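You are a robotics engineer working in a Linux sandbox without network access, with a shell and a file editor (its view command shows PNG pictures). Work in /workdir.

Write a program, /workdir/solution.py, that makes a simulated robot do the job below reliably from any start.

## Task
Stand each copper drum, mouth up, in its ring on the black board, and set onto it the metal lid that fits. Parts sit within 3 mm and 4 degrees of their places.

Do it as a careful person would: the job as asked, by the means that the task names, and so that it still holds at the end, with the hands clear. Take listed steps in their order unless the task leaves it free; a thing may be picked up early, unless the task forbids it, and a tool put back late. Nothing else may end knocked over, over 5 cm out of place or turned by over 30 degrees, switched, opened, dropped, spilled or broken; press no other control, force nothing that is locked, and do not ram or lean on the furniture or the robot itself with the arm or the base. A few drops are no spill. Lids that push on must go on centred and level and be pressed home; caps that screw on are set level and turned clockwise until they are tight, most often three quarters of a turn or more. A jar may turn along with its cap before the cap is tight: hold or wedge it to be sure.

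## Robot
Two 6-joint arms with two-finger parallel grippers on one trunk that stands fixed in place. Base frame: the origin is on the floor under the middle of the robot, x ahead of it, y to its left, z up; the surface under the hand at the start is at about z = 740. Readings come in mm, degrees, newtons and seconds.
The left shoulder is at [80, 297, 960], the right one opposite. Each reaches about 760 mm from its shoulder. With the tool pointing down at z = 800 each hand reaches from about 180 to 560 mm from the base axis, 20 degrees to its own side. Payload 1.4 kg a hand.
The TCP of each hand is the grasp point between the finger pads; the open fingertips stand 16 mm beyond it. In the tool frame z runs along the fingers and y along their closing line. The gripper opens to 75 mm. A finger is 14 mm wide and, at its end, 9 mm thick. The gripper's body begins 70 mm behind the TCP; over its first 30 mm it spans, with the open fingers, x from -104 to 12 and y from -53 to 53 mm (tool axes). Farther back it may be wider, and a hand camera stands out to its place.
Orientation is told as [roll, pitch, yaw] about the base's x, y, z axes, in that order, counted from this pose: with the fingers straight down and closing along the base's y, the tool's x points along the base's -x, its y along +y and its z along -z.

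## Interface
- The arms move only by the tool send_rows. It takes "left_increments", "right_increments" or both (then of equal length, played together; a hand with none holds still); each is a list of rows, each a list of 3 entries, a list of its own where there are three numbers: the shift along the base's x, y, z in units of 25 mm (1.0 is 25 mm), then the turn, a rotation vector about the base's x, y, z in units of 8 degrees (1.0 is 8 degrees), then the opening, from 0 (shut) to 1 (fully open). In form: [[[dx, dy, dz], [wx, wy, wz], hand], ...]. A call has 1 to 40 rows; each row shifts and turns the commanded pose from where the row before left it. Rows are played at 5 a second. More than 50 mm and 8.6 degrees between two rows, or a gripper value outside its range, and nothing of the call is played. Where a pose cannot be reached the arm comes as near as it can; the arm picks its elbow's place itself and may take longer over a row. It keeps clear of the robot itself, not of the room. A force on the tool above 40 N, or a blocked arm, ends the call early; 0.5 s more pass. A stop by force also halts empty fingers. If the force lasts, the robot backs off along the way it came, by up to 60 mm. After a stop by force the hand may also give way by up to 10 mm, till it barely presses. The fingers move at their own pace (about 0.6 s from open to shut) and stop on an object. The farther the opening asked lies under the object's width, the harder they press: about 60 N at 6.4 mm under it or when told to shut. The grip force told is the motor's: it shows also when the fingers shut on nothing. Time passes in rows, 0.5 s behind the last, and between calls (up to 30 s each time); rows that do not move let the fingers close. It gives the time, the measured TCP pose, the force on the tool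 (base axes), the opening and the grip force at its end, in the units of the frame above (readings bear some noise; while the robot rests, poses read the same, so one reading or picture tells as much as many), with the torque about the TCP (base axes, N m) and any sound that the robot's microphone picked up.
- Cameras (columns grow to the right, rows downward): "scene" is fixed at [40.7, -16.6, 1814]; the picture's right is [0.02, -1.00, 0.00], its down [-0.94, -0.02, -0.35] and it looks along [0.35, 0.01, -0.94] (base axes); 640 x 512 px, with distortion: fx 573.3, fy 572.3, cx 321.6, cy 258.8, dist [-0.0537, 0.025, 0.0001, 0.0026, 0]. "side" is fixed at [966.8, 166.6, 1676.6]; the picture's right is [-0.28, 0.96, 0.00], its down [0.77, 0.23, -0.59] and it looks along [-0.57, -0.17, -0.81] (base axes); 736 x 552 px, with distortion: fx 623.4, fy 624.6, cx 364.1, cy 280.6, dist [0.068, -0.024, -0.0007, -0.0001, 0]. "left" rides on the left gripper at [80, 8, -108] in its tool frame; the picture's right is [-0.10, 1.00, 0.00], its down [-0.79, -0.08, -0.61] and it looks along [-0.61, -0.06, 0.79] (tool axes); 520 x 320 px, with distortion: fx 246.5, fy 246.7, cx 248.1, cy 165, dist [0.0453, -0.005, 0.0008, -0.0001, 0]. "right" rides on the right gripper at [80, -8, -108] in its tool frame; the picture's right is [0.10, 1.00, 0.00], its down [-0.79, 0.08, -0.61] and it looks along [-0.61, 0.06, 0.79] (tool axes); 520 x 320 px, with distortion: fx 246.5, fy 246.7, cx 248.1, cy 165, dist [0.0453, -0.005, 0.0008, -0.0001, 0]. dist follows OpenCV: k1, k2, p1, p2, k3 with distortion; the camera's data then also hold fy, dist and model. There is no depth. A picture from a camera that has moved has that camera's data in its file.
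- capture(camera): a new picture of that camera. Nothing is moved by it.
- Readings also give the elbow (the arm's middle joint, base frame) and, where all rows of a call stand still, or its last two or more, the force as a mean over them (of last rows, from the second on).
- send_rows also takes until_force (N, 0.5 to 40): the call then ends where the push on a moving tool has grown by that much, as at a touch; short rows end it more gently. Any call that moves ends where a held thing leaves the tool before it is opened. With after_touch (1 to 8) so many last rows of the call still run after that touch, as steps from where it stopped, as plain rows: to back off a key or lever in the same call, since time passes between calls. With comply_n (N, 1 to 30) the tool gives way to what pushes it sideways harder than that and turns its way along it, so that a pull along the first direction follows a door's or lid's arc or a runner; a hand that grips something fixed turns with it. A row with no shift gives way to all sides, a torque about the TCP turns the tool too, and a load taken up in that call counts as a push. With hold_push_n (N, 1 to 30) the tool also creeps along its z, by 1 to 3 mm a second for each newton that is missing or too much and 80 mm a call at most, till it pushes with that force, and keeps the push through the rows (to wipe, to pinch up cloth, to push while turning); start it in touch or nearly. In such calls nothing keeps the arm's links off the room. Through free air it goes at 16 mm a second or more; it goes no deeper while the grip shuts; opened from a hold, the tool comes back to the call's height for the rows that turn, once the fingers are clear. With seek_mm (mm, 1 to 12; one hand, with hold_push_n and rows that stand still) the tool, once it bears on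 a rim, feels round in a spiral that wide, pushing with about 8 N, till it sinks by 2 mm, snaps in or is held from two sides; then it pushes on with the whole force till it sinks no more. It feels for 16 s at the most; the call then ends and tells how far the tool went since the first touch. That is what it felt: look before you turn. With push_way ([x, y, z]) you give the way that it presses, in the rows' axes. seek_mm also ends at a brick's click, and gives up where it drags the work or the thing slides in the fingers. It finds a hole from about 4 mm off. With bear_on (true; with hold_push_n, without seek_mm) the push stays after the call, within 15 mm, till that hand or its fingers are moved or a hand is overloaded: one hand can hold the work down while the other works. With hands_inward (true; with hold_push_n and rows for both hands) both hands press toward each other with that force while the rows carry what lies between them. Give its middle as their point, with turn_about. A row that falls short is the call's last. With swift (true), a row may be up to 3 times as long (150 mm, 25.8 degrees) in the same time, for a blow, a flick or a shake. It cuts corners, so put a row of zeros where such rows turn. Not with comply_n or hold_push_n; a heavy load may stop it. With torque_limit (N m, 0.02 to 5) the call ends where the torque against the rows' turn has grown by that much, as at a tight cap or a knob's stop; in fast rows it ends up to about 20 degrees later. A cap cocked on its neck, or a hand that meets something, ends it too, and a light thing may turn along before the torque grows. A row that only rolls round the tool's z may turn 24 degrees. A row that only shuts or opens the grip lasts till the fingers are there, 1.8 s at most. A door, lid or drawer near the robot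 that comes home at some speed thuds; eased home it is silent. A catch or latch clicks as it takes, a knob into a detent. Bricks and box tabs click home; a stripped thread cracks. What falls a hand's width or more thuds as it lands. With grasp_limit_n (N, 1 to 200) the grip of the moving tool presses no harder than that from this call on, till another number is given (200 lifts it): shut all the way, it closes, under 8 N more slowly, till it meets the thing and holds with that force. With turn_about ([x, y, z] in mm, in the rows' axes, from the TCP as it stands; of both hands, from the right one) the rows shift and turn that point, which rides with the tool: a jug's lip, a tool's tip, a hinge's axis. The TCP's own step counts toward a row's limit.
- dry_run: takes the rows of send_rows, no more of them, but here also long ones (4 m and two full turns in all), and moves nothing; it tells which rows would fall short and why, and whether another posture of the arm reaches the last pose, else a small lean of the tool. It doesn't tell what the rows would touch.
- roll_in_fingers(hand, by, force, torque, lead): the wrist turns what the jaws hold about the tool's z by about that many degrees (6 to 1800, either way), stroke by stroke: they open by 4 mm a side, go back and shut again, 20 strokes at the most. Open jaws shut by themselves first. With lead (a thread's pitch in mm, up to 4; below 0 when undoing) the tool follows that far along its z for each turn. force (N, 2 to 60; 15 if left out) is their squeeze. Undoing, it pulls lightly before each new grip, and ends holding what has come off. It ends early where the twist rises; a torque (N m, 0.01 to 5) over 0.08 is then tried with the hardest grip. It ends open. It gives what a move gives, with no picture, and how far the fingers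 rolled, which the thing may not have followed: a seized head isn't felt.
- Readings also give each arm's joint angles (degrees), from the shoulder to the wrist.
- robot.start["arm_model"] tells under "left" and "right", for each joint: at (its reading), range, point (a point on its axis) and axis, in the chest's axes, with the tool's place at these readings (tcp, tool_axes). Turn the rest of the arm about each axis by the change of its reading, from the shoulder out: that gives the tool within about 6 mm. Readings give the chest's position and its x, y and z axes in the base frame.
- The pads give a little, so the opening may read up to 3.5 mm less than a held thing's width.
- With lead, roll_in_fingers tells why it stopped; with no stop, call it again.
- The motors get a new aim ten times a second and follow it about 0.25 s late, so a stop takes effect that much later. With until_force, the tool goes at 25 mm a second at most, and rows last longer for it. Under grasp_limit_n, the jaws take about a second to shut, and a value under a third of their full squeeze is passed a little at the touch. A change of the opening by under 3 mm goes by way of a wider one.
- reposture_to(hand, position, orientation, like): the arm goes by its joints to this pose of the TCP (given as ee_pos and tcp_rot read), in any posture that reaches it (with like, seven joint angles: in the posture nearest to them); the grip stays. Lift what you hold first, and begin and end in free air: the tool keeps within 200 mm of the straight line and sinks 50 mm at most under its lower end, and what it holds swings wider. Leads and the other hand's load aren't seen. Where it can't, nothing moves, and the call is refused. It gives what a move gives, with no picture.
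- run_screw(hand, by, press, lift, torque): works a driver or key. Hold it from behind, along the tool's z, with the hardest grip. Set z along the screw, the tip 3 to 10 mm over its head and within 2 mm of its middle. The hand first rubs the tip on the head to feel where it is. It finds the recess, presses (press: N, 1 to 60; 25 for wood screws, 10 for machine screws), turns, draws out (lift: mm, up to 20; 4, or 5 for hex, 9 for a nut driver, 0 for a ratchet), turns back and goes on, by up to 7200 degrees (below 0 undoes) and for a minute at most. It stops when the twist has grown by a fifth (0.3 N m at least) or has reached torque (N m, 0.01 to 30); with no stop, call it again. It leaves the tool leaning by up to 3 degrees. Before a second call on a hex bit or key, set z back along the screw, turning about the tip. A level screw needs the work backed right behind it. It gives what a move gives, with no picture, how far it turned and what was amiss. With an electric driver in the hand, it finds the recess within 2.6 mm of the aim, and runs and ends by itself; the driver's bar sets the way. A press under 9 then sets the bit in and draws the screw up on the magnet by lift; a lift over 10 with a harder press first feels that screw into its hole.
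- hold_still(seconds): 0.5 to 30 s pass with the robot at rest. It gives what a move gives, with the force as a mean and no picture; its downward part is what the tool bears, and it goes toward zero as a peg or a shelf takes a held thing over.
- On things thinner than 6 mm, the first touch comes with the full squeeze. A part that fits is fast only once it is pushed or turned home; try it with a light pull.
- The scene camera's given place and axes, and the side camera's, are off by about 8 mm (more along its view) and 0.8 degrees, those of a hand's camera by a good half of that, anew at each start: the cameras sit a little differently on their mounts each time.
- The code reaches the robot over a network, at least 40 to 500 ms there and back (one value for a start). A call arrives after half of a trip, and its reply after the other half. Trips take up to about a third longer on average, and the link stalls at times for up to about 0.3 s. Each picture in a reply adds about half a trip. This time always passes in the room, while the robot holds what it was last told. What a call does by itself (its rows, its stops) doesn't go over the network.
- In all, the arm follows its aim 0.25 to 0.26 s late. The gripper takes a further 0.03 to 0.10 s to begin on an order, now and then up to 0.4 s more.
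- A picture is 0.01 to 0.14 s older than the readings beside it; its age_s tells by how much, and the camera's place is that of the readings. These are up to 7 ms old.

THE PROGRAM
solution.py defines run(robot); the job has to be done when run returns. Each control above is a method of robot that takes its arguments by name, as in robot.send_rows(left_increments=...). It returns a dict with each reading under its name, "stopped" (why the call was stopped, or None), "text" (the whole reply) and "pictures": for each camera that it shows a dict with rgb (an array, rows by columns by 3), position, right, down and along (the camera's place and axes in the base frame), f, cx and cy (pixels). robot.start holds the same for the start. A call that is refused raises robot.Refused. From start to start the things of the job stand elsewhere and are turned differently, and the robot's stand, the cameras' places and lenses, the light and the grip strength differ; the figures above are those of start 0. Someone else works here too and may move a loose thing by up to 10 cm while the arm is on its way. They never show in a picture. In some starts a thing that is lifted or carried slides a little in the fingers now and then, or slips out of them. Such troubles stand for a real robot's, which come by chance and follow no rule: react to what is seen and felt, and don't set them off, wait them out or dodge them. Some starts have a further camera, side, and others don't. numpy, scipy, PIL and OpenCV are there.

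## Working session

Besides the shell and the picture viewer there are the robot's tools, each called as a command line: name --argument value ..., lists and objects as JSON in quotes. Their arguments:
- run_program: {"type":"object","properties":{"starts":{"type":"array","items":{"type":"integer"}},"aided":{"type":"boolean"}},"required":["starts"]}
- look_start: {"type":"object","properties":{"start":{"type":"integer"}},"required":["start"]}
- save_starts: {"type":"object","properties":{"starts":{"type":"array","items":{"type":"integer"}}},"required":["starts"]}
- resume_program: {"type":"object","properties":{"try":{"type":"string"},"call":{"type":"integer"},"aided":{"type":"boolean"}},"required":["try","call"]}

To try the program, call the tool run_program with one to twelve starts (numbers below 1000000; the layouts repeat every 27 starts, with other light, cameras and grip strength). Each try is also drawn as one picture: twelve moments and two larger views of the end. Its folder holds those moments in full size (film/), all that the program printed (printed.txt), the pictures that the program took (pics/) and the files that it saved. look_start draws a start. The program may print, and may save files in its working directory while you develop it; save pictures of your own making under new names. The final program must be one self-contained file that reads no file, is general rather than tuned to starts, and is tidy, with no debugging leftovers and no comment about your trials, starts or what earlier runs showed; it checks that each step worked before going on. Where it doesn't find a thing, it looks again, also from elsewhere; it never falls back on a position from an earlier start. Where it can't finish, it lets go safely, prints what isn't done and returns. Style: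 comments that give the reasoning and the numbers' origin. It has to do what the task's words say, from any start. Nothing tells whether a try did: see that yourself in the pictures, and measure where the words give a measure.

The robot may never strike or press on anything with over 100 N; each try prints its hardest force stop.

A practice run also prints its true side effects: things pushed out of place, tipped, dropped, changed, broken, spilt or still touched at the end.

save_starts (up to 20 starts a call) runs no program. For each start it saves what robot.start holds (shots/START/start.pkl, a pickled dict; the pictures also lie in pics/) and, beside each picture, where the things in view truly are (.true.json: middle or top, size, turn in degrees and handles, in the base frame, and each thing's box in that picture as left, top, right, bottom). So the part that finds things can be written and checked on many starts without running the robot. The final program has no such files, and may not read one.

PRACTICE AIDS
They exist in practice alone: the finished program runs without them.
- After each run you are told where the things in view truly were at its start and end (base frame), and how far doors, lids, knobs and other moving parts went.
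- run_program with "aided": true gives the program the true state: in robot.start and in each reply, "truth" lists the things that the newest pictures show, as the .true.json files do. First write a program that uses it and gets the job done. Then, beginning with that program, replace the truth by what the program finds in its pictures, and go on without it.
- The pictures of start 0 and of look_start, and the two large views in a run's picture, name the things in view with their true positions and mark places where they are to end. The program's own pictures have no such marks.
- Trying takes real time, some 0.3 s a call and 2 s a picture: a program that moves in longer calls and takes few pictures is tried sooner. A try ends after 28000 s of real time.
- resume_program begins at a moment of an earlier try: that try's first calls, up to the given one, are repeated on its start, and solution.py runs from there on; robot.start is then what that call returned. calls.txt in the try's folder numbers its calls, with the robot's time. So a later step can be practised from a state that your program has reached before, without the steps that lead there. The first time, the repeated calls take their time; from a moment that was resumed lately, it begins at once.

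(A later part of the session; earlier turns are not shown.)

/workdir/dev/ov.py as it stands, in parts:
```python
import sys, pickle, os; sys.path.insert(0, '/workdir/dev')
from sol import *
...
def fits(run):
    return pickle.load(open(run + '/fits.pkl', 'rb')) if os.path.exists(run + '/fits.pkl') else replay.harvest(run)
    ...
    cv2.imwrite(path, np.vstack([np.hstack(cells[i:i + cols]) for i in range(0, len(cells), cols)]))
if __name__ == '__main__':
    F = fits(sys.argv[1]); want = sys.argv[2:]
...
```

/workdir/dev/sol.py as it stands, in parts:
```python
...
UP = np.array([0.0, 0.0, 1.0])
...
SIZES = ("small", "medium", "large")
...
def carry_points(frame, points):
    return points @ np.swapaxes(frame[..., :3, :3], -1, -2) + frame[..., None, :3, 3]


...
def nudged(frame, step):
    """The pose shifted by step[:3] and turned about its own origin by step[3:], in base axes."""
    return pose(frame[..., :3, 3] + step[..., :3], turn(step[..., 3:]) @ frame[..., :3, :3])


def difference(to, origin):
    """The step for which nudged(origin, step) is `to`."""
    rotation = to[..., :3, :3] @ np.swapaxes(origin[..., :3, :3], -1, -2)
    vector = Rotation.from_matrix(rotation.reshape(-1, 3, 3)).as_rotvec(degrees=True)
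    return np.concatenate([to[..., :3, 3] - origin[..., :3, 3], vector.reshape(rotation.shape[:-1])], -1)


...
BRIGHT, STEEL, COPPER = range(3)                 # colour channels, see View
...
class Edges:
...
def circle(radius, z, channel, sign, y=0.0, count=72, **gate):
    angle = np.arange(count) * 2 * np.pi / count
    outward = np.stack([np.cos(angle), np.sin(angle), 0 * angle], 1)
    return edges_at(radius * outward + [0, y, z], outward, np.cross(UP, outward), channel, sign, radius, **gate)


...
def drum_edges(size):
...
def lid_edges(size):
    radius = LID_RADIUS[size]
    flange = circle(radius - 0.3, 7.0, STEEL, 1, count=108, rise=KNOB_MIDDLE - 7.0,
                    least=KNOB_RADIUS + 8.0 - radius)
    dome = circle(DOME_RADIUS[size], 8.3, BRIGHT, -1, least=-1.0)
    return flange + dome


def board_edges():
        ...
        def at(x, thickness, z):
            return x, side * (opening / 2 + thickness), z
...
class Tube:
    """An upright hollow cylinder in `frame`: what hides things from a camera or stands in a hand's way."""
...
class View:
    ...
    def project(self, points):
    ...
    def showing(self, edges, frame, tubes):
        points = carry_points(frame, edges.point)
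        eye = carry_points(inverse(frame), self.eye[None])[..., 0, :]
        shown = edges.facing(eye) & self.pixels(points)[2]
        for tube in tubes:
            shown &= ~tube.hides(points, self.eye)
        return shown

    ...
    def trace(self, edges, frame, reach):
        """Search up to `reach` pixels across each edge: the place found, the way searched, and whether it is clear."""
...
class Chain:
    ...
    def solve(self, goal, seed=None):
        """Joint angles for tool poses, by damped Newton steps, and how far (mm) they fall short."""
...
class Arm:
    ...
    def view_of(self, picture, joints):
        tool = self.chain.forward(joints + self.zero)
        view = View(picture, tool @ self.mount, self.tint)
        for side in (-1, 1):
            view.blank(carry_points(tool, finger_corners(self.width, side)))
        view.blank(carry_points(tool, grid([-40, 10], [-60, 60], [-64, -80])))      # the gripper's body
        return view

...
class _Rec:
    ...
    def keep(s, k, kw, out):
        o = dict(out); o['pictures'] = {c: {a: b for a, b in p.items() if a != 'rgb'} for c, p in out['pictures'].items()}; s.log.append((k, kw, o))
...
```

View /tmp/m.png

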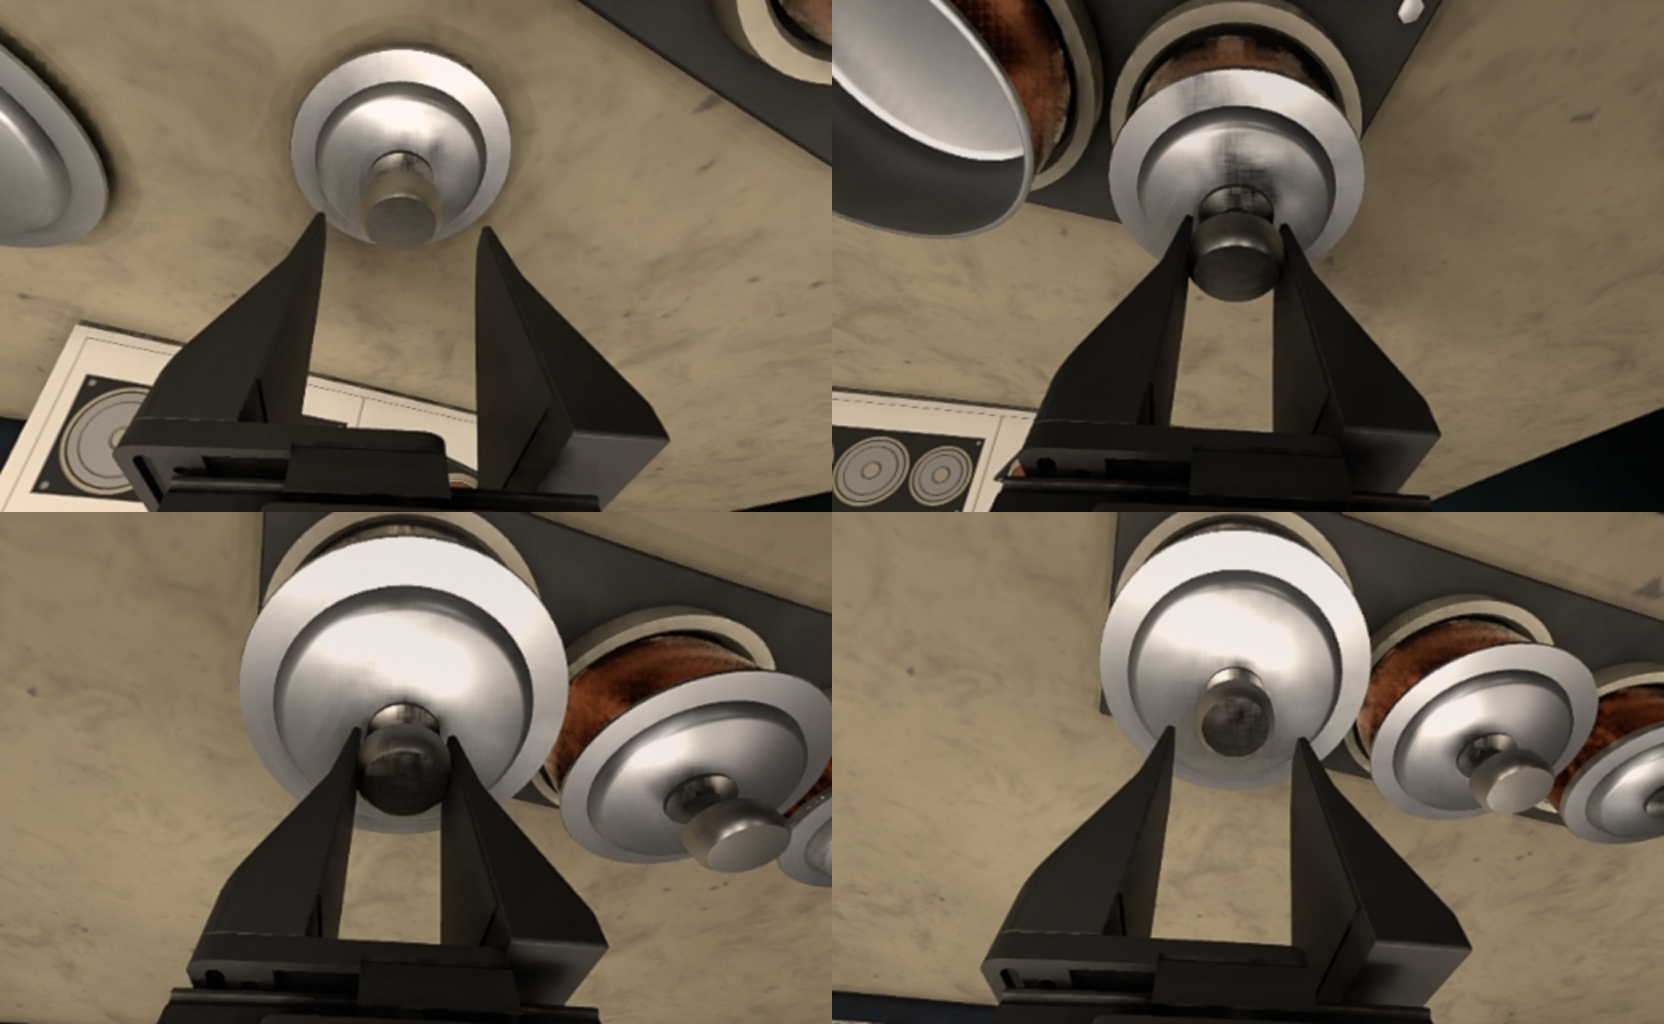

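```bash
cd /workdir && cat > dev/calm.py <<'E'
"""Joint fit of edge families' radius and height over many hand pictures.  calm.py NAME RUN..."""
import sys; sys.path.insert(0, '/workdir/dev')
from sol import *
import ov
np.set_printoptions(suppress=True, linewidth=200, precision=2)
def families(e):
    key = [(round(r, 2), round(p[2], 2), c, s, *(np.round(o, 1) if r > 1e3 else ())) for r, p, c, s, o in zip(e.radius, e.point, e.channel, e.sign, e.outward)]
    names = list(dict.fromkeys(key)); return names, np.array([names.index(k) for k in key])
def calibrate(name, runs, e, fixed, rounds=4, minscore=0.55):
    F = [f for r in runs for f in ov.fits(r) if f['name'] == name and f['score'] > minscore and ('left' in f['file'] or 'right' in f['file'])]
    if len(F) > 60: F = [F[i] for i in np.linspace(0, len(F) - 1, 60).astype(int)]
    V = [ov.view_of(f) for f in F]; P = [f['pose'] for f in F]
    names, fam = families(e); n = len(names); par = np.zeros((n, 2))
    prior = np.full((n, 2), 1 / 3.0 ** 2)
    for i, j in fixed: prior[i, j] = 1e4
    def model(): 
        m = e[np.arange(len(fam))]; m.point = e.point + par[fam, :1] * e.outward + par[fam, 1:] * UP; return m
    for it, reach in enumerate((4, 3, 2, 2, 2)[:rounds + 1]):
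        H = np.diag(prior.ravel()); g = prior.ravel() * par.ravel(); keep = []; stats = np.zeros((n, 4)); m = model()
        for f, v, p in zip(F, V, P):
            sh = v.showing(m, p, [Tube(*t) for t in f['tubes']]); s = m[sh]
            found, normal, clear = v.trace(s, p, reach)
            res = lambda pts, fr: ((v.project(carry_points(fr, pts)) - found) * normal).sum(-1)
            r0 = res(s.point, p); Jp = ((res(s.point, nudged(p, 0.01 * np.eye(6))) - r0) / 0.01).T
            Jm = np.zeros((len(r0), n, 2))
            Jm[np.arange(len(r0)), fam[sh], 0] = (res(s.point + .01 * s.outward, p) - r0) / .01
            Jm[np.arange(len(r0)), fam[sh], 1] = (res(s.point + .01 * UP, p) - r0) / .01
            Jm = Jm.reshape(len(r0), -1); w = clear / (1 + (r0 / (0.3 * reach)) ** 2)
            pull = 1 / np.array([20, 20, 20, 3, 3, 1.]) ** 2
            A = (Jp.T * w) @ Jp + np.diag(pull); B = (Jp.T * w) @ Jm; b = (Jp.T * w) @ r0 + pull * difference(p, f['pose'])
            H += (Jm.T * w) @ Jm - B.T @ np.linalg.solve(A, B); g += (Jm.T * w) @ r0 - B.T @ np.linalg.solve(A, b); keep.append((A, B, b))
            np.add.at(stats, fam[sh], np.c_[np.ones(len(r0)), clear, clear & (np.abs(r0) < .9), clear * np.minimum(r0 ** 2, 1)])
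        d = -np.linalg.solve(H, g); par += d.reshape(n, 2)
        P = [nudged(p, -np.linalg.solve(A, b + B @ d)) for p, (A, B, b) in zip(P, keep)]
    sd = np.sqrt(np.diag(np.linalg.inv(H))).reshape(n, 2)
    print(name, len(F), 'views')
    for k, q, s, t in zip(names, par, sd, stats):
        print(f'   r {k[0] + q[0] if k[0] < 1e3 else q[0]:6.2f} ({q[0]:+.2f}±{s[0]:.2f})  z {k[1] + q[1]:6.2f} ({q[1]:+.2f}±{s[1]:.2f}) ch {k[2]} sg {k[3]:2d} n {t[0] / len(F):.0f} clear {t[1] / (t[0] + 1e-9):.2f} hit {t[2] / (t[0] + 1e-9):.2f} rms {np.sqrt(t[3] / (t[1] + 1e-9)):.2f}', *[float(x) for x in k[4:]])
    return F, V, P, model()
if __name__ == '__main__':
    what, runs = sys.argv[1], sys.argv[2:]
    if what == 'board': calibrate('board', runs, board_edges(), [(1, 0), (1, 1)])
    for s in range(3):
        if what == 'lid': calibrate(f'{SIZES[s]} lid', runs, lid_edges(s) + (circle(12.5, 19.0, BRIGHT, -1, count=30, rise=20.0, least=5.0) if len(np.unique(lid_edges(s).radius)) < 3 else lid_edges(s)[:0]), [(0, 0), (0, 1)])
        if what == 'drum': calibrate(f'{SIZES[s]} drum', runs, drum_edges(s), [(0, 0), (0, 1)])
E
export OMP_NUM_THREADS=1; R="runs/006_start0 runs/007_start5 runs/008_start0 runs/008_start5"; for w in lid drum board; do python3 dev/calm.py $w $R; done
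```

```text
small lid 18 views
   r  48.20 (-0.00±0.01)  z   7.00 (-0.00±0.01) ch 1 sg  1 n 80 clear 0.99 hit 0.99 rms 0.17
   r  37.86 (+0.76±0.04)  z   8.24 (-0.06±0.18) ch 0 sg -1 n 32 clear 1.00 hit 1.00 rms 0.13
   r  13.51 (+1.01±0.22)  z  22.50 (+3.50±0.50) ch 0 sg -1 n 13 clear 0.52 hit 0.16 rms 0.88
medium lid 34 views
   r  55.20 (-0.00±0.01)  z   7.00 (-0.00±0.01) ch 1 sg  1 n 83 clear 1.00 hit 0.99 rms 0.22
   r  43.72 (+0.72±0.03)  z   8.25 (-0.05±0.16) ch 0 sg -1 n 29 clear 1.00 hit 1.00 rms 0.12
   r  14.23 (+1.73±0.16)  z  23.43 (+4.43±0.39) ch 0 sg -1 n 11 clear 0.61 hit 0.28 rms 0.81
large lid 10 views
   r  63.20 (-0.00±0.01)  z   7.00 (-0.00±0.01) ch 1 sg  1 n 88 clear 0.99 hit 0.98 rms 0.22
   r  50.42 (+0.72±0.05)  z   8.36 (+0.06±0.37) ch 0 sg -1 n 26 clear 1.00 hit 1.00 rms 0.12
   r  13.87 (+1.37±0.30)  z  24.31 (+5.31±0.76) ch 0 sg -1 n 12 clear 0.71 hit 0.33 rms 0.81
small drum 20 views
   r  44.80 (-0.00±0.01)  z  50.30 (-0.00±0.01) ch 0 sg  0 n 54 clear 0.89 hit 0.77 rms 0.48
   r  45.92 (+0.12±0.08)  z  50.15 (-0.45±0.13) ch 1 sg  1 n 31 clear 0.99 hit 0.94 rms 0.37
   r  44.27 (+2.17±0.30)  z  10.33 (+4.43±0.85) ch 2 sg  1 n 11 clear 0.98 hit 0.92 rms 0.40
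   r  41.42 (+0.42±0.17)  z   4.95 (-0.65±0.35) ch 0 sg  1 n 26 clear 1.00 hit 1.00 rms 0.17
medium drum 60 views
   r  51.80 (+0.00±0.01)  z  58.30 (-0.00±0.01) ch 0 sg  0 n 51 clear 0.91 hit 0.76 rms 0.52
   r  52.95 (+0.15±0.05)  z  58.27 (-0.33±0.06) ch 1 sg  1 n 30 clear 0.96 hit 0.89 rms 0.43
   r  50.32 (+1.22±0.08)  z   8.69 (+2.79±0.20) ch 2 sg  1 n 19 clear 0.90 hit 0.79 rms 0.52
   r  47.88 (-0.12±0.10)  z   6.10 (+0.50±0.16) ch 0 sg  1 n 26 clear 1.00 hit 1.00 rms 0.22
large drum 15 views
   r  59.80 (-0.00±0.01)  z  66.30 (-0.00±0.01) ch 0 sg  0 n 52 clear 0.89 hit 0.75 rms 0.51
   r  61.10 (+0.30±0.08)  z  66.00 (-0.60±0.11) ch 1 sg  1 n 33 clear 0.94 hit 0.83 rms 0.48
   r  58.89 (+1.79±0.25)  z   8.88 (+2.98±0.94) ch 2 sg  1 n 14 clear 0.94 hit 0.90 rms 0.41
   r  56.30 (+0.30±0.18)  z   5.23 (-0.37±0.33) ch 0 sg  1 n 29 clear 1.00 hit 1.00 rms 0.14
board 60 views
   r  55.60 (-0.00±0.03)  z  22.94 (-0.06±0.09) ch 0 sg  1 n 53 clear 0.66 hit 0.64 rms 0.25
   r  62.60 (-0.00±0.01)  z  23.00 (-0.00±0.01) ch 0 sg  1 n 56 clear 0.68 hit 0.66 rms 0.22
   r  70.52 (-0.08±0.03)  z  22.83 (-0.17±0.10) ch 0 sg  1 n 37 clear 0.86 hit 0.85 rms 0.20
   r   0.00 (+0.00±3.00)  z   0.40 (+0.00±3.00) ch 0 sg -1 n 0 clear 0.00 hit 0.00 rms 0.00 1.0 0.0 0.0
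   r   0.01 (+0.01±0.27)  z   5.69 (+0.69±0.34) ch 0 sg -1 n 47 clear 0.57 hit 0.51 rms 0.40 1.0 0.0 0.0
   r   0.28 (+0.28±0.24)  z   0.46 (+0.06±2.98) ch 0 sg -1 n 1 clear 1.00 hit 1.00 rms 0.12 0.0 1.0 0.0
   r  -0.02 (-0.02±0.14)  z   6.16 (+1.16±0.19) ch 0 sg -1 n 14 clear 0.61 hit 0.52 rms 0.45 0.0 1.0 0.0
   r   0.18 (+0.18±0.05)  z   1.26 (+0.86±0.37) ch 0 sg -1 n 18 clear 1.00 hit 1.00 rms 0.11 -1.0 0.0 0.0
   r   0.22 (+0.22±0.05)  z   4.74 (-0.26±2.36) ch 0 sg -1 n 6 clear 1.00 hit 1.00 rms 0.12 -1.0 0.0 0.0
   r  -0.33 (-0.33±0.30)  z   0.41 (+0.01±3.00) ch 0 sg -1 n 1 clear 1.00 hit 1.00 rms 0.11 0.0 -1.0 0.0
   r  -0.52 (-0.52±0.27)  z   5.88 (+0.88±0.35) ch 0 sg -1 n 5 clear 0.81 hit 0.73 rms 0.36 0.0 -1.0 0.0
```

```bash
cd /workdir && export OMP_NUM_THREADS=1; python3 dev/chk.py runs/008_start0 right 116 152 | cut -c1-230
```

```text
118 27 8.6s q [ 32.70  53.20  44.00  75.10  90.90  67.30] aim-q [  0.41   0.90  -1.39   0.52   0.23   0.40] cart [ -0.04   3.80  -1.07  -0.18  -0.04  -0.02] min elbow 43 []
119 4 1.5s q [ 32.90  62.50  35.20  79.70  91.00  67.30] aim-q [  0.52   2.10  -3.35   2.05   0.55   0.40] cart [ -1.27   2.85  -3.13  -0.89   0.35   0.03] min elbow 32 []
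121 6 2.8s q [ 33.10  63.70  41.90  73.00  91.30  67.20] aim-q [  0.35   0.54   0.12  -0.42   0.32  -0.25] cart [ -1.37   1.81  -5.63  -0.39   0.09   0.65] min elbow 37 []
122 4 1.5s q [ 32.90  63.40  42.00  72.80  91.10  67.20] aim-q [  0.00  -1.05  -1.73   1.08  -0.21  -0.23] cart [  3.49   3.51  16.67   1.10  -1.33   0.30] min elbow 40 []
123 4 1.5s q [ 33.00  62.40  42.20  72.70  91.20  67.00] aim-q [  0.36  -0.30  -1.93   1.25   0.33  -0.03] cart [  1.09   3.88  10.45   0.16  -1.00   0.39] min elbow 40 []
124 4 1.7s q [ 33.00  62.50  42.40  72.70  91.20  67.20] aim-q [  0.40   1.45  -2.13   1.31   0.36   0.50] cart [ -1.02   2.20  -3.43  -0.64   0.42  -0.08] min elbow 40 []
126 6 2.8s q [ 32.80  64.90  45.50  67.90  91.00  67.40] aim-q [  0.13   0.24   0.97  -0.97  -0.11   0.24] cart [ -1.74   0.58  -5.93  -0.03   0.30  -0.15] min elbow 43 []
127 4 1.5s q [ 33.00  64.70  47.10  66.70  91.30  67.20] aim-q [  0.29  -1.40  -0.27  -0.08   0.15  -0.33] cart [  3.16   4.30  12.70   0.81  -1.52   0.57] min elbow 46 []
128 4 1.5s q [ 32.80  63.90  45.40  68.00  91.10  66.90] aim-q [  0.22  -0.96  -0.31   0.26  -0.09  -0.02] cart [  0.55   3.32   9.49   0.61  -0.75   0.27] min elbow 45 []
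129 4 1.5s q [ 32.90  63.90  46.10  67.40  91.10  67.20] aim-q [  0.30  -1.00   0.37  -0.43  -0.09   0.40] cart [  0.53   4.23   7.14   0.72  -0.88  -0.06] min elbow 46 []
131 2 2.5s q [ 32.90  63.90  46.10  67.50  91.10  67.40] aim-q [  0.30  -1.00   0.37  -0.53  -0.09   0.20] cart [  0.73   4.23   7.14   0.72  -0.88   0.14] min elbow 46 []
132 6 2.0s q [ 33.00  63.60  40.90  74.20  91.60  67.40] aim-q [  0.20  -2.87  -1.52  -0.50  -0.59   0.20] cart [  9.19  10.67  30.96   3.10  -3.68   0.00] min elbow 39 []
134 6 2.8s q [ 32.70  53.90  45.50  74.90  91.80  67.00] aim-q [  0.18  -3.17  -0.80  -0.95  -1.21   0.00] cart [  5.35   9.77  31.18   3.67  -3.57   0.40] min elbow 42 []
135 13 3.4s q [ 17.10  15.80 104.20  56.60  92.10   1.80] aim-q [  0.31  -2.31   0.15   0.25  -1.44  -0.10] cart [ -0.96   5.53  11.04   1.96  -1.45   0.41] min elbow 47 []
136 4 1.5s q [ 17.20  19.10 110.50  48.30  92.00   1.80] aim-q [  0.39   0.10  -0.71   0.70  -1.71   0.44] cart [ -0.73   7.28   2.38   1.61   0.52  -0.00] min elbow 106 []
138 5 2.3s q [ 17.50  21.00 113.20  44.00  92.00   2.40] aim-q [  0.50  -0.43   0.11   0.07  -1.64   0.25] cart [ -2.33   7.01   1.93   1.62   0.27   0.29] min elbow 111 []
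139 4 1.5s q [ 17.60  19.90 113.80  43.50  92.00   2.40] aim-q [  0.44  -1.81  -0.20   0.49  -1.64  -0.21] cart [  0.31   7.55   9.57   1.99  -0.83   0.74] min elbow 113 []
140 4 1.5s q [ 17.60  20.80 113.40  43.40  92.00   2.30] aim-q [  0.49  -0.59  -0.98   0.87  -1.64  -0.18] cart [  1.34   7.73   6.39   1.76  -0.14   0.74] min elbow 112 []
141 4 1.6s q [ 17.80  20.50 113.50  43.60  92.00   2.30] aim-q [  0.29  -2.07   0.01   0.85  -1.64  -0.23] cart [ -1.19   5.91  10.71   1.91  -0.63   0.60] min elbow 113 []
143 4 2.4s q [ 17.80  20.20 113.90  43.60  92.00   2.40] aim-q [  0.29  -1.71  -0.51   1.21  -1.74  -0.26] cart [ -0.92   6.28  10.21   1.92  -0.31   0.53] min elbow 113 []
145 10 4.0s q [ 17.70  23.20 116.40  38.00  92.00   2.10] aim-q [  0.39   0.26  -0.34   0.01  -1.53   0.07] cart [ -1.07   6.62  -0.54   1.44   0.53   0.38] min elbow 114 []
147 2 2.3s q [ 17.60  23.10 116.40  38.10  92.10   2.10] aim-q [  0.42  -0.32  -0.46   0.58  -0.38   0.11] cart [  0.16   3.35   3.52   0.41  -0.06   0.31] min elbow 116 []
148 2 1.3s q [ 17.60  23.10 116.40  38.10  92.10   2.10] aim-q [  0.42  -0.32  -0.46   0.58  -0.38   0.11] cart [  0.16   3.45   3.42   0.41  -0.06   0.31] min elbow 116 []
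149 7 2.2s q [ 17.70  18.20 112.60  46.90  92.20   2.10] aim-q [  0.44  -0.98  -0.77   0.76  -0.48   0.39] cart [  2.57   4.94   7.95   0.82  -0.97   0.06] min elbow 112 []
151 5 2.6s q [ 18.10  13.80 105.40  58.70  92.20   2.40] aim-q [  0.04  -0.89  -0.89   0.70  -0.48   0.09] cart [  2.20   2.63   7.87   0.81  -0.96  -0.04] min elbow 105 []
152 21 5.0s q [-69.90   4.90  93.90  78.80  90.70  -3.80] aim-q [ -0.31  -0.94  -0.66   0.82  -0.41  -0.51] cart [ -0.73   1.52   6.59  -0.53  -0.64   0.32] min elbow 93 []
```

```bash
cd /workdir && export OMP_NUM_THREADS=1; python3 dev/chk.py runs/008_start0 right 0 30 | cut -c1-200;  python3 dev/chk.py runs/008_start0 left 0 36 | cut -c1-200; python3 dev/chk.py runs/008_start5 left 0 100 | cut -c1-200
```

```text
8 18 4.3s q [-71.80   4.60  94.60  80.60  90.10   0.20] aim-q [ -0.39  -0.49  -0.16  -0.05  -0.42   0.10] cart [ -0.37  -0.37   2.42  -0.54  -0.62  -0.50] min elbow 94 []
20 24 8.6s q [ 34.80  21.00  73.10  83.10  89.40   9.90] aim-q [ -0.02   0.30  -0.37   0.51   0.16  -0.15] cart [  0.10  -0.82   0.00  -0.39   0.21   0.10] min elbow 73 []
22 7 2.4s q [ 41.60  34.30  64.30  83.10  86.10  41.10] aim-q [  0.14   0.74  -0.92   0.47  -0.45   0.38] cart [ -0.34   3.32  -0.68   0.13   0.58  -0.16] min elbow 63 []
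24 11 3.3s q [ 51.40  14.90  98.30  55.30  92.70  13.40] aim-q [  0.28  -0.58   0.36  -0.45   0.50  -0.33] cart [  0.43  -0.01   1.71   0.15  -0.85   0.50] min elbow 67 []
26 14 3.8s q [ 38.80  39.10  69.20  71.60  90.10  53.40] aim-q [ -0.18   0.78  -0.86   0.68  -0.42   0.72] cart [  0.36   0.87  -1.54  -0.14   0.71  -0.91] min elbow 68 []
28 25 6.1s q [-72.10   4.90  95.10  80.50  89.80  -0.10] aim-q [ -0.09  -0.66   0.34   0.27  -0.11  -0.25] cart [ -1.01   2.68   1.61  -0.02  -0.12   0.14] min elbow 70 []
7 18 4.3s q [-72.00   4.90  96.10  79.90  89.90  -0.10] aim-q [ -0.21   0.71  -0.61  -0.09  -0.24  -0.19] cart [  1.07   3.21  -0.68  -0.09  -0.22   0.00] min elbow 95 []
11 24 8.1s q [ 37.10  20.40  73.50  83.60  89.50  12.40] aim-q [  0.23   0.77  -0.92   0.27   0.16   0.05] cart [  1.40  -2.25  -1.24   0.30   0.03  -0.18] min elbow 73 []
13 7 2.5s q [ 44.50  35.00  62.80  80.80  85.40  44.00] aim-q [  0.11   0.75  -0.76  -0.36  -0.56   0.38] cart [  1.74  -4.71  -2.09  -0.62   0.24   0.30] min elbow 62 []
15 11 3.3s q [ 54.40  20.10  90.90  57.30  92.70  13.60] aim-q [  0.18  -0.90   0.74  -0.71   0.50  -0.39] cart [  0.44   0.61   2.23  -0.41  -0.91  -0.40] min elbow 64 []
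17 15 4.0s q [ 41.80  42.70  62.80  74.20  89.80  56.30] aim-q [ -0.09   1.20  -1.19   0.62  -0.28   0.86] cart [  1.51  -1.71  -3.31   0.16   0.65   0.93] min elbow 62 []
19 26 6.3s q [-71.40   4.80  94.70  80.60  90.70   0.70] aim-q [ -0.75  -0.81   0.81   0.04  -0.33  -0.99] cart [ -4.28  -2.86   0.51  -0.15  -0.29  -0.26] min elbow 64 []
31 16 11.9s q [ -1.20  20.40  98.40  62.60  91.20   9.50] aim-q [  0.40   0.19   0.87  -0.61   0.26   0.35] cart [ -2.41  -1.50  -4.47   0.26   0.55  -0.08] min elbow 96 []
32 5 1.7s q [ -0.90  24.10 106.20  51.00  91.30   9.00] aim-q [  0.21   0.53   0.83  -1.08   0.26  -0.35] cart [ -2.11   0.04  -6.43   0.23   0.38  -0.48] min elbow 101 []
34 7 2.9s q [ -0.50  27.70 110.50  42.80  92.10   9.70] aim-q [  0.11   0.70   0.34  -0.37   0.26   0.31] cart [ -2.30   0.19  -4.70   0.32   0.61   0.17] min elbow 108 []
35 4 1.5s q [ -0.80  28.00 109.30  43.60  92.10   9.50] aim-q [ -0.27   0.44  -0.34  -0.07   0.29  -0.32] cart [  1.04   2.61  -1.53   0.30   0.10  -0.08] min elbow 109 []
36 4 1.5s q [ -0.50  27.80 109.80  43.40  92.10   9.70] aim-q [ -0.01  -0.82   0.73  -0.69   0.34   0.22] cart [  0.09   0.68   1.60   0.38  -0.74   0.10] min elbow 110 []
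7 18 4.4s q [-72.00   3.90  94.90  80.10  89.70   0.00] aim-q [ -0.22   0.21  -0.48   0.47  -0.04   0.29] cart [ -0.39   0.53   1.54  -0.10  -0.01   0.50] min elbow 94 []
11 24 8.1s q [ 48.80  19.60  74.90  83.10  90.00  23.90] aim-q [  0.20   0.83  -1.21   0.47   0.21   0.22] cart [  1.16  -3.15   0.38   0.22  -0.10  -0.07] min elbow 74 []
13 7 2.5s q [ 56.50  34.80  63.60  81.90  85.00  56.20] aim-q [  0.25   1.04  -1.34   0.78  -0.57   0.40] cart [ -1.83  -3.58  -0.59   0.08   0.67   0.06] min elbow 62 []
15 15 4.0s q [ 67.70  37.80  65.60  65.50  92.70  13.50] aim-q [  0.28   0.76  -0.07  -0.15   0.42  -0.36] cart [ -0.68  -0.47  -5.02   0.68  -0.24  -0.61] min elbow 62 []
17 18 4.6s q [ 54.60  40.80  66.70  73.30  89.80  69.60] aim-q [ -0.32   0.54   0.22   0.09  -0.18   0.19] cart [  0.43   2.22  -4.73   0.65   0.72   0.51] min elbow 66 []
19 28 6.6s q [-71.80   4.90  94.90  80.40  90.60  -0.10] aim-q [ -0.49  -0.47   0.21   0.14  -0.27  -0.26] cart [ -2.21  -1.65   1.34   0.03  -0.30   0.22] min elbow 67 []
31 26 14.0s q [ 21.00  29.30  83.90  67.50  89.90 -11.40] aim-q [  0.29   0.39  -0.19  -0.26   0.29  -0.12] cart [  1.39  -1.57  -1.53   0.20  -0.17  -0.43] min elbow 84 []
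32 6 1.9s q [ 21.20  32.40  92.90  56.10  90.40 -11.20] aim-q [  0.08   0.63   0.18  -0.34   0.28   0.20] cart [ -0.70   0.29  -4.45   0.42   0.28   0.09] min elbow 86 []
34 7 3.0s q [ 20.80  36.30  95.40  49.70  90.50 -11.10] aim-q [ -0.23   0.68   0.21  -0.01   0.55  -0.33] cart [ -1.49   4.15  -4.41   0.87   0.69  -0.03] min elbow 93 []
36 5 2.6s q [ 20.50  39.80  96.40  45.70  90.50 -11.50] aim-q [ -0.25   0.23   1.19  -0.80   0.47  -0.45] cart [ -3.72   4.73  -4.65   0.62   0.38  -0.23] min elbow 96 []
37 4 1.5s q [ 20.50  39.80  97.40  44.90  90.60 -11.60] aim-q [ -0.25  -0.98   0.54  -0.36   0.35  -0.42] cart [  1.60   2.17   3.43   0.05  -0.77  -0.20] min elbow 97 []
38 4 1.5s q [ 20.50  39.40  97.80  45.00  90.60 -11.60] aim-q [ -0.25  -0.80   0.14   0.19  -0.04  -0.48] cart [  1.33   0.94   4.39  -0.23  -0.32  -0.34] min elbow 98 []
39 4 1.5s q [ 20.30  39.40  96.70  45.10  90.60 -11.70] aim-q [ -0.05  -0.80  -0.06   0.15  -0.10  -0.44] cart [  2.42  -0.44   5.08  -0.37  -0.74  -0.40] min elbow 97 []
41 4 2.5s q [ 20.30  39.70  96.30  45.80  90.20 -12.20] aim-q [ -0.05   0.44  -0.27   0.57  -0.15  -0.22] cart [ -1.90   0.94  -1.39   0.17   0.82  -0.08] min elbow 96 []
42 4 1.5s q [ 20.30  39.70  97.00  45.90  90.20 -12.00] aim-q [ -0.05   0.49  -0.09   0.77  -0.13   0.26] cart [ -4.20   1.34  -1.77   0.30   1.23   0.30] min elbow 96 []
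43 4 1.5s q [ 20.40  40.00  96.30  46.80  90.20 -11.70] aim-q [ -0.15   0.24  -0.23   0.12  -0.15  -0.04] cart [  0.43   0.19  -0.66  -0.14   0.17   0.19] min elbow 96 []
44 4 1.5s q [ 20.30  39.90  96.40  46.10  90.20 -11.70] aim-q [ -0.26  -0.77   0.14  -0.25  -0.20  -0.48] cart [  2.95   0.75   3.78  -0.51  -0.76  -0.23] min elbow 96 []
46 2 2.2s q [ 20.30  39.70  96.70  45.70  90.10 -11.80] aim-q [ -0.26  -0.57  -0.16   0.15  -0.10  -0.38] cart [  2.75   0.75   4.18  -0.35  -0.51  -0.13] min elbow 97 []
47 6 1.9s q [ 20.20  36.60  95.20  50.60  90.10 -11.80] aim-q [ -0.16  -1.40  -1.05   0.98  -0.10  -0.38] cart [  5.78  -1.14  12.20  -0.62  -1.37  -0.13] min elbow 94 []
49 4 2.1s q [ 20.30  34.80  92.80  54.80  90.10 -11.80] aim-q [ -0.26  -1.63  -0.53   0.75  -0.10  -0.38] cart [  3.18  -0.08  11.92  -0.55  -1.24  -0.13] min elbow 92 []
50 14 3.5s q [ 49.30  58.40  47.70  75.70  91.20  37.20] aim-q [  0.34  -0.62   0.24  -0.24  -0.23   0.30] cart [ -1.91  -3.19   3.50  -0.58  -0.24   0.04] min elbow 48 []
52 6 2.4s q [ 49.10  59.10  50.40  71.90  90.70  36.90] aim-q [ -0.17  -0.41   1.14  -1.04  -1.02  -0.26] cart [ -1.24  -1.31  -1.35  -0.92   0.57  -0.18] min elbow 48 []
53 4 1.5s q [ 49.40  59.20  50.90  71.30  90.70  37.50] aim-q [  0.06  -0.46   0.98  -0.80  -1.38  -0.15] cart [ -3.61  -2.71  -0.36  -1.11   0.86  -0.19] min elbow 51 []
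54 4 1.6s q [ 49.20  59.20  51.80  70.70  90.10  37.10] aim-q [ -0.16  -0.46   0.44  -0.35  -1.14  -0.43] cart [ -1.22  -1.57   2.09  -1.04   0.62  -0.25] min elbow 52 []
56 9 3.0s q [ 48.80  59.90  56.20  65.30  89.50  36.80] aim-q [ -0.13   0.50  -0.50   0.00  -1.07  -0.44] cart [ -0.16  -1.87  -1.22  -0.79   0.75  -0.29] min elbow 52 []
58 2 1.5s q [ 49.00  59.90  56.40  65.30  89.60  36.80] aim-q [ -0.14  -0.43   0.21  -0.12  -0.42  -0.16] cart [ -0.08  -0.73   2.94  -0.60   0.13  -0.11] min elbow 56 []
59 2 1.3s q [ 49.00  59.90  56.40  65.30  89.60  36.80] aim-q [ -0.14  -0.43   0.21  -0.12  -0.42  -0.16] cart [  0.02  -0.83   3.04  -0.60   0.13  -0.11] min elbow 57 []
60 7 2.1s q [ 48.80  57.80  51.60  72.50  89.50  36.70] aim-q [ -0.06  -1.03  -0.44   0.32  -0.33  -0.30] cart [  1.82  -1.96   9.89  -1.05  -0.49  -0.22] min elbow 51 []
62 6 2.6s q [ 48.80  52.60  44.90  81.40  88.80  36.70] aim-q [ -0.17  -0.40  -1.48   0.82  -0.37  -0.38] cart [  1.92  -1.47   9.84  -1.07  -0.50  -0.25] min elbow 43 []
63 28 6.3s q [-71.20   4.10  95.90  81.80  90.40  -1.60] aim-q [ -0.57  -0.17   0.01   0.58   0.24  -0.62] cart [ -4.05  -1.54   1.43  -0.36   0.29  -0.06] min elbow 47 []
66 27 11.2s q [ 29.20  54.10  42.10  60.90 105.80  34.30] aim-q [  0.23   1.38  -1.67   0.55   0.31   0.03] cart [  1.62  -2.25  -4.25   0.38   0.12  -0.08] min elbow 40 []
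67 6 1.9s q [ 29.30  58.30  47.20  56.00 105.80  34.40] aim-q [  0.11   1.79  -1.83   0.80   0.27  -0.07] cart [  0.78  -0.78  -7.05   0.54   0.58  -0.01] min elbow 43 []
69 5 2.8s q [ 29.30  61.60  27.20  71.80 105.80  34.30] aim-q [  0.11   0.12   1.66  -0.29   0.27   0.03] cart [ -3.93   1.30  -9.81   0.99   1.31  -0.01] min elbow 29 []
70 27 6.2s q [-72.10   4.80  95.30  80.80  90.10  -2.30] aim-q [  0.07  -0.59  -0.11   1.27  -0.22  -0.07] cart [ -0.55  -5.19   3.76  -0.53  -0.11  -0.15] min elbow 29 []
73 31 13.3s q [ 25.10  50.80  54.90  37.10  80.70 -13.40] aim-q [  0.10   0.86  -1.40   0.27  -0.45  -0.58] cart [  2.50  -3.15   0.02  -0.16  -0.30  -0.76] min elbow 53 []
74 6 1.9s q [ 24.90  53.30  63.70  25.70  80.50 -13.60] aim-q [  0.03   1.08   0.20  -0.58  -0.24  -0.51] cart [ -1.09   0.02 -11.28   0.35   0.51  -0.59] min elbow 56 []
76 7 3.1s q [ 25.10  61.90  53.60  26.70  80.10 -13.30] aim-q [  0.14   1.03  -0.62   0.10  -0.33   0.07] cart [ -1.17  -2.30  -6.45  -0.14   0.57  -0.25] min elbow 53 []
78 5 2.7s q [ 25.20  67.90  47.20  26.40  79.60 -12.60] aim-q [  0.27   1.33  -1.27  -0.21  -0.42   0.36] cart [  0.49  -4.77  -5.26  -0.55   0.08  -0.22] min elbow 46 []
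79 4 1.5s q [ 25.30  68.20  46.90  26.40  79.40 -12.10] aim-q [  0.24   1.16  -1.14  -0.27  -0.21   0.02] cart [  1.02  -4.59  -4.29  -0.31  -0.12  -0.34] min elbow 46 []
81 4 2.5s q [ 25.90  69.30  44.30  28.10  80.60 -12.80] aim-q [  0.21   1.02  -1.04   0.76   0.26  -0.26] cart [ -1.90  -1.40  -5.65   0.66   0.49  -0.36] min elbow 43 []
83 2 2.4s q [ 25.90  69.30  44.30  27.90  80.80 -13.20] aim-q [  0.21   1.02  -1.04   0.96   0.06   0.14] cart [ -2.70  -1.70  -5.95   0.32   0.81  -0.23] min elbow 43 []
84 6 2.0s q [ 25.90  68.40  40.50  34.70  80.70 -12.80] aim-q [  0.21  -2.52  -1.47  -1.51   0.16  -0.31] cart [ 14.31  -8.86  39.59  -2.14  -5.14  -0.31] min elbow 39 []
86 4 2.3s q [ 25.90  68.00  39.80  37.20  80.60 -12.80] aim-q [  0.21  -2.05  -2.73  -0.41   0.26  -0.31] cart [ 13.99  -8.60  39.37  -1.97  -4.85  -0.22] min elbow 37 []
87 12 3.2s q [ 43.00  28.50 110.90   4.30  91.00   0.80] aim-q [  0.50  -1.80  -0.32  -2.10   1.21  -0.30] cart [ 10.17  -9.78  20.53  -2.19  -3.89   0.04] min elbow 43 []
88 4 1.5s q [ 43.30  29.30 111.90   2.70  91.60   0.70] aim-q [  0.26   0.16  -0.87  -1.93   0.97  -0.73] cart [  9.82  -7.44   7.01  -0.87  -2.67  -0.30] min elbow 111 []
90 5 2.8s q [ 43.50  32.80 111.70  -1.00  92.20   0.20] aim-q [  0.32   0.04  -1.73  -1.64   1.45  -0.66] cart [ 14.17 -10.55  12.59  -1.14  -3.49   0.03] min elbow 110 []
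91 4 1.6s q [ 43.60  32.70 111.50  -1.00  92.70   0.20] aim-q [  0.29  -1.86  -1.58  -1.65   1.23  -0.64] cart [ 15.66 -13.61  26.76  -2.42  -4.56  -0.03] min elbow 110 []
93 4 2.3s q [ 43.70  33.60 111.50  -2.60  92.90   0.20] aim-q [  0.19   0.24  -0.11  -1.54   1.03  -0.64] cart [  5.20  -2.47   1.55   0.01  -1.79  -0.09] min elbow 111 []
94 2 1.1s q [ 43.70  33.50 111.50  -2.60  92.80   0.30] aim-q [  0.13   0.01  -0.61  -0.48   0.35  -0.35] cart [  4.08  -4.13   4.49  -0.41  -1.10  -0.24] min elbow 111 []
95 2 2.2s q [ 43.60  33.50 111.50  -2.60  92.80   0.30] aim-q [  0.23   0.01  -0.61  -0.48   0.35  -0.35] cart [  3.88  -4.63   4.69  -0.41  -1.10  -0.34] min elbow 111 []
96 7 2.1s q [ 44.10  24.80 116.30   0.10  93.70   0.50] aim-q [  0.13  -0.94   0.42   0.76   0.26   0.01] cart [ -2.46   2.02   3.38   0.22   0.07   0.10] min elbow 112 []
97 7 2.1s q [ 44.10  17.00 107.90  15.70  93.70   0.40] aim-q [  0.13  -1.02  -0.21   0.27   0.26   0.07] cart [  0.43  -0.88   8.36  -0.54  -0.85   0.14] min elbow 108 []
98 30 6.7s q [-71.20   4.10  94.90  81.50  90.20  -2.10] aim-q [ -0.47  -0.52  -0.59   0.55  -0.14  -0.28] cart [ -1.51   0.50   4.62   0.47  -0.33   0.18] min elbow 94 []
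```

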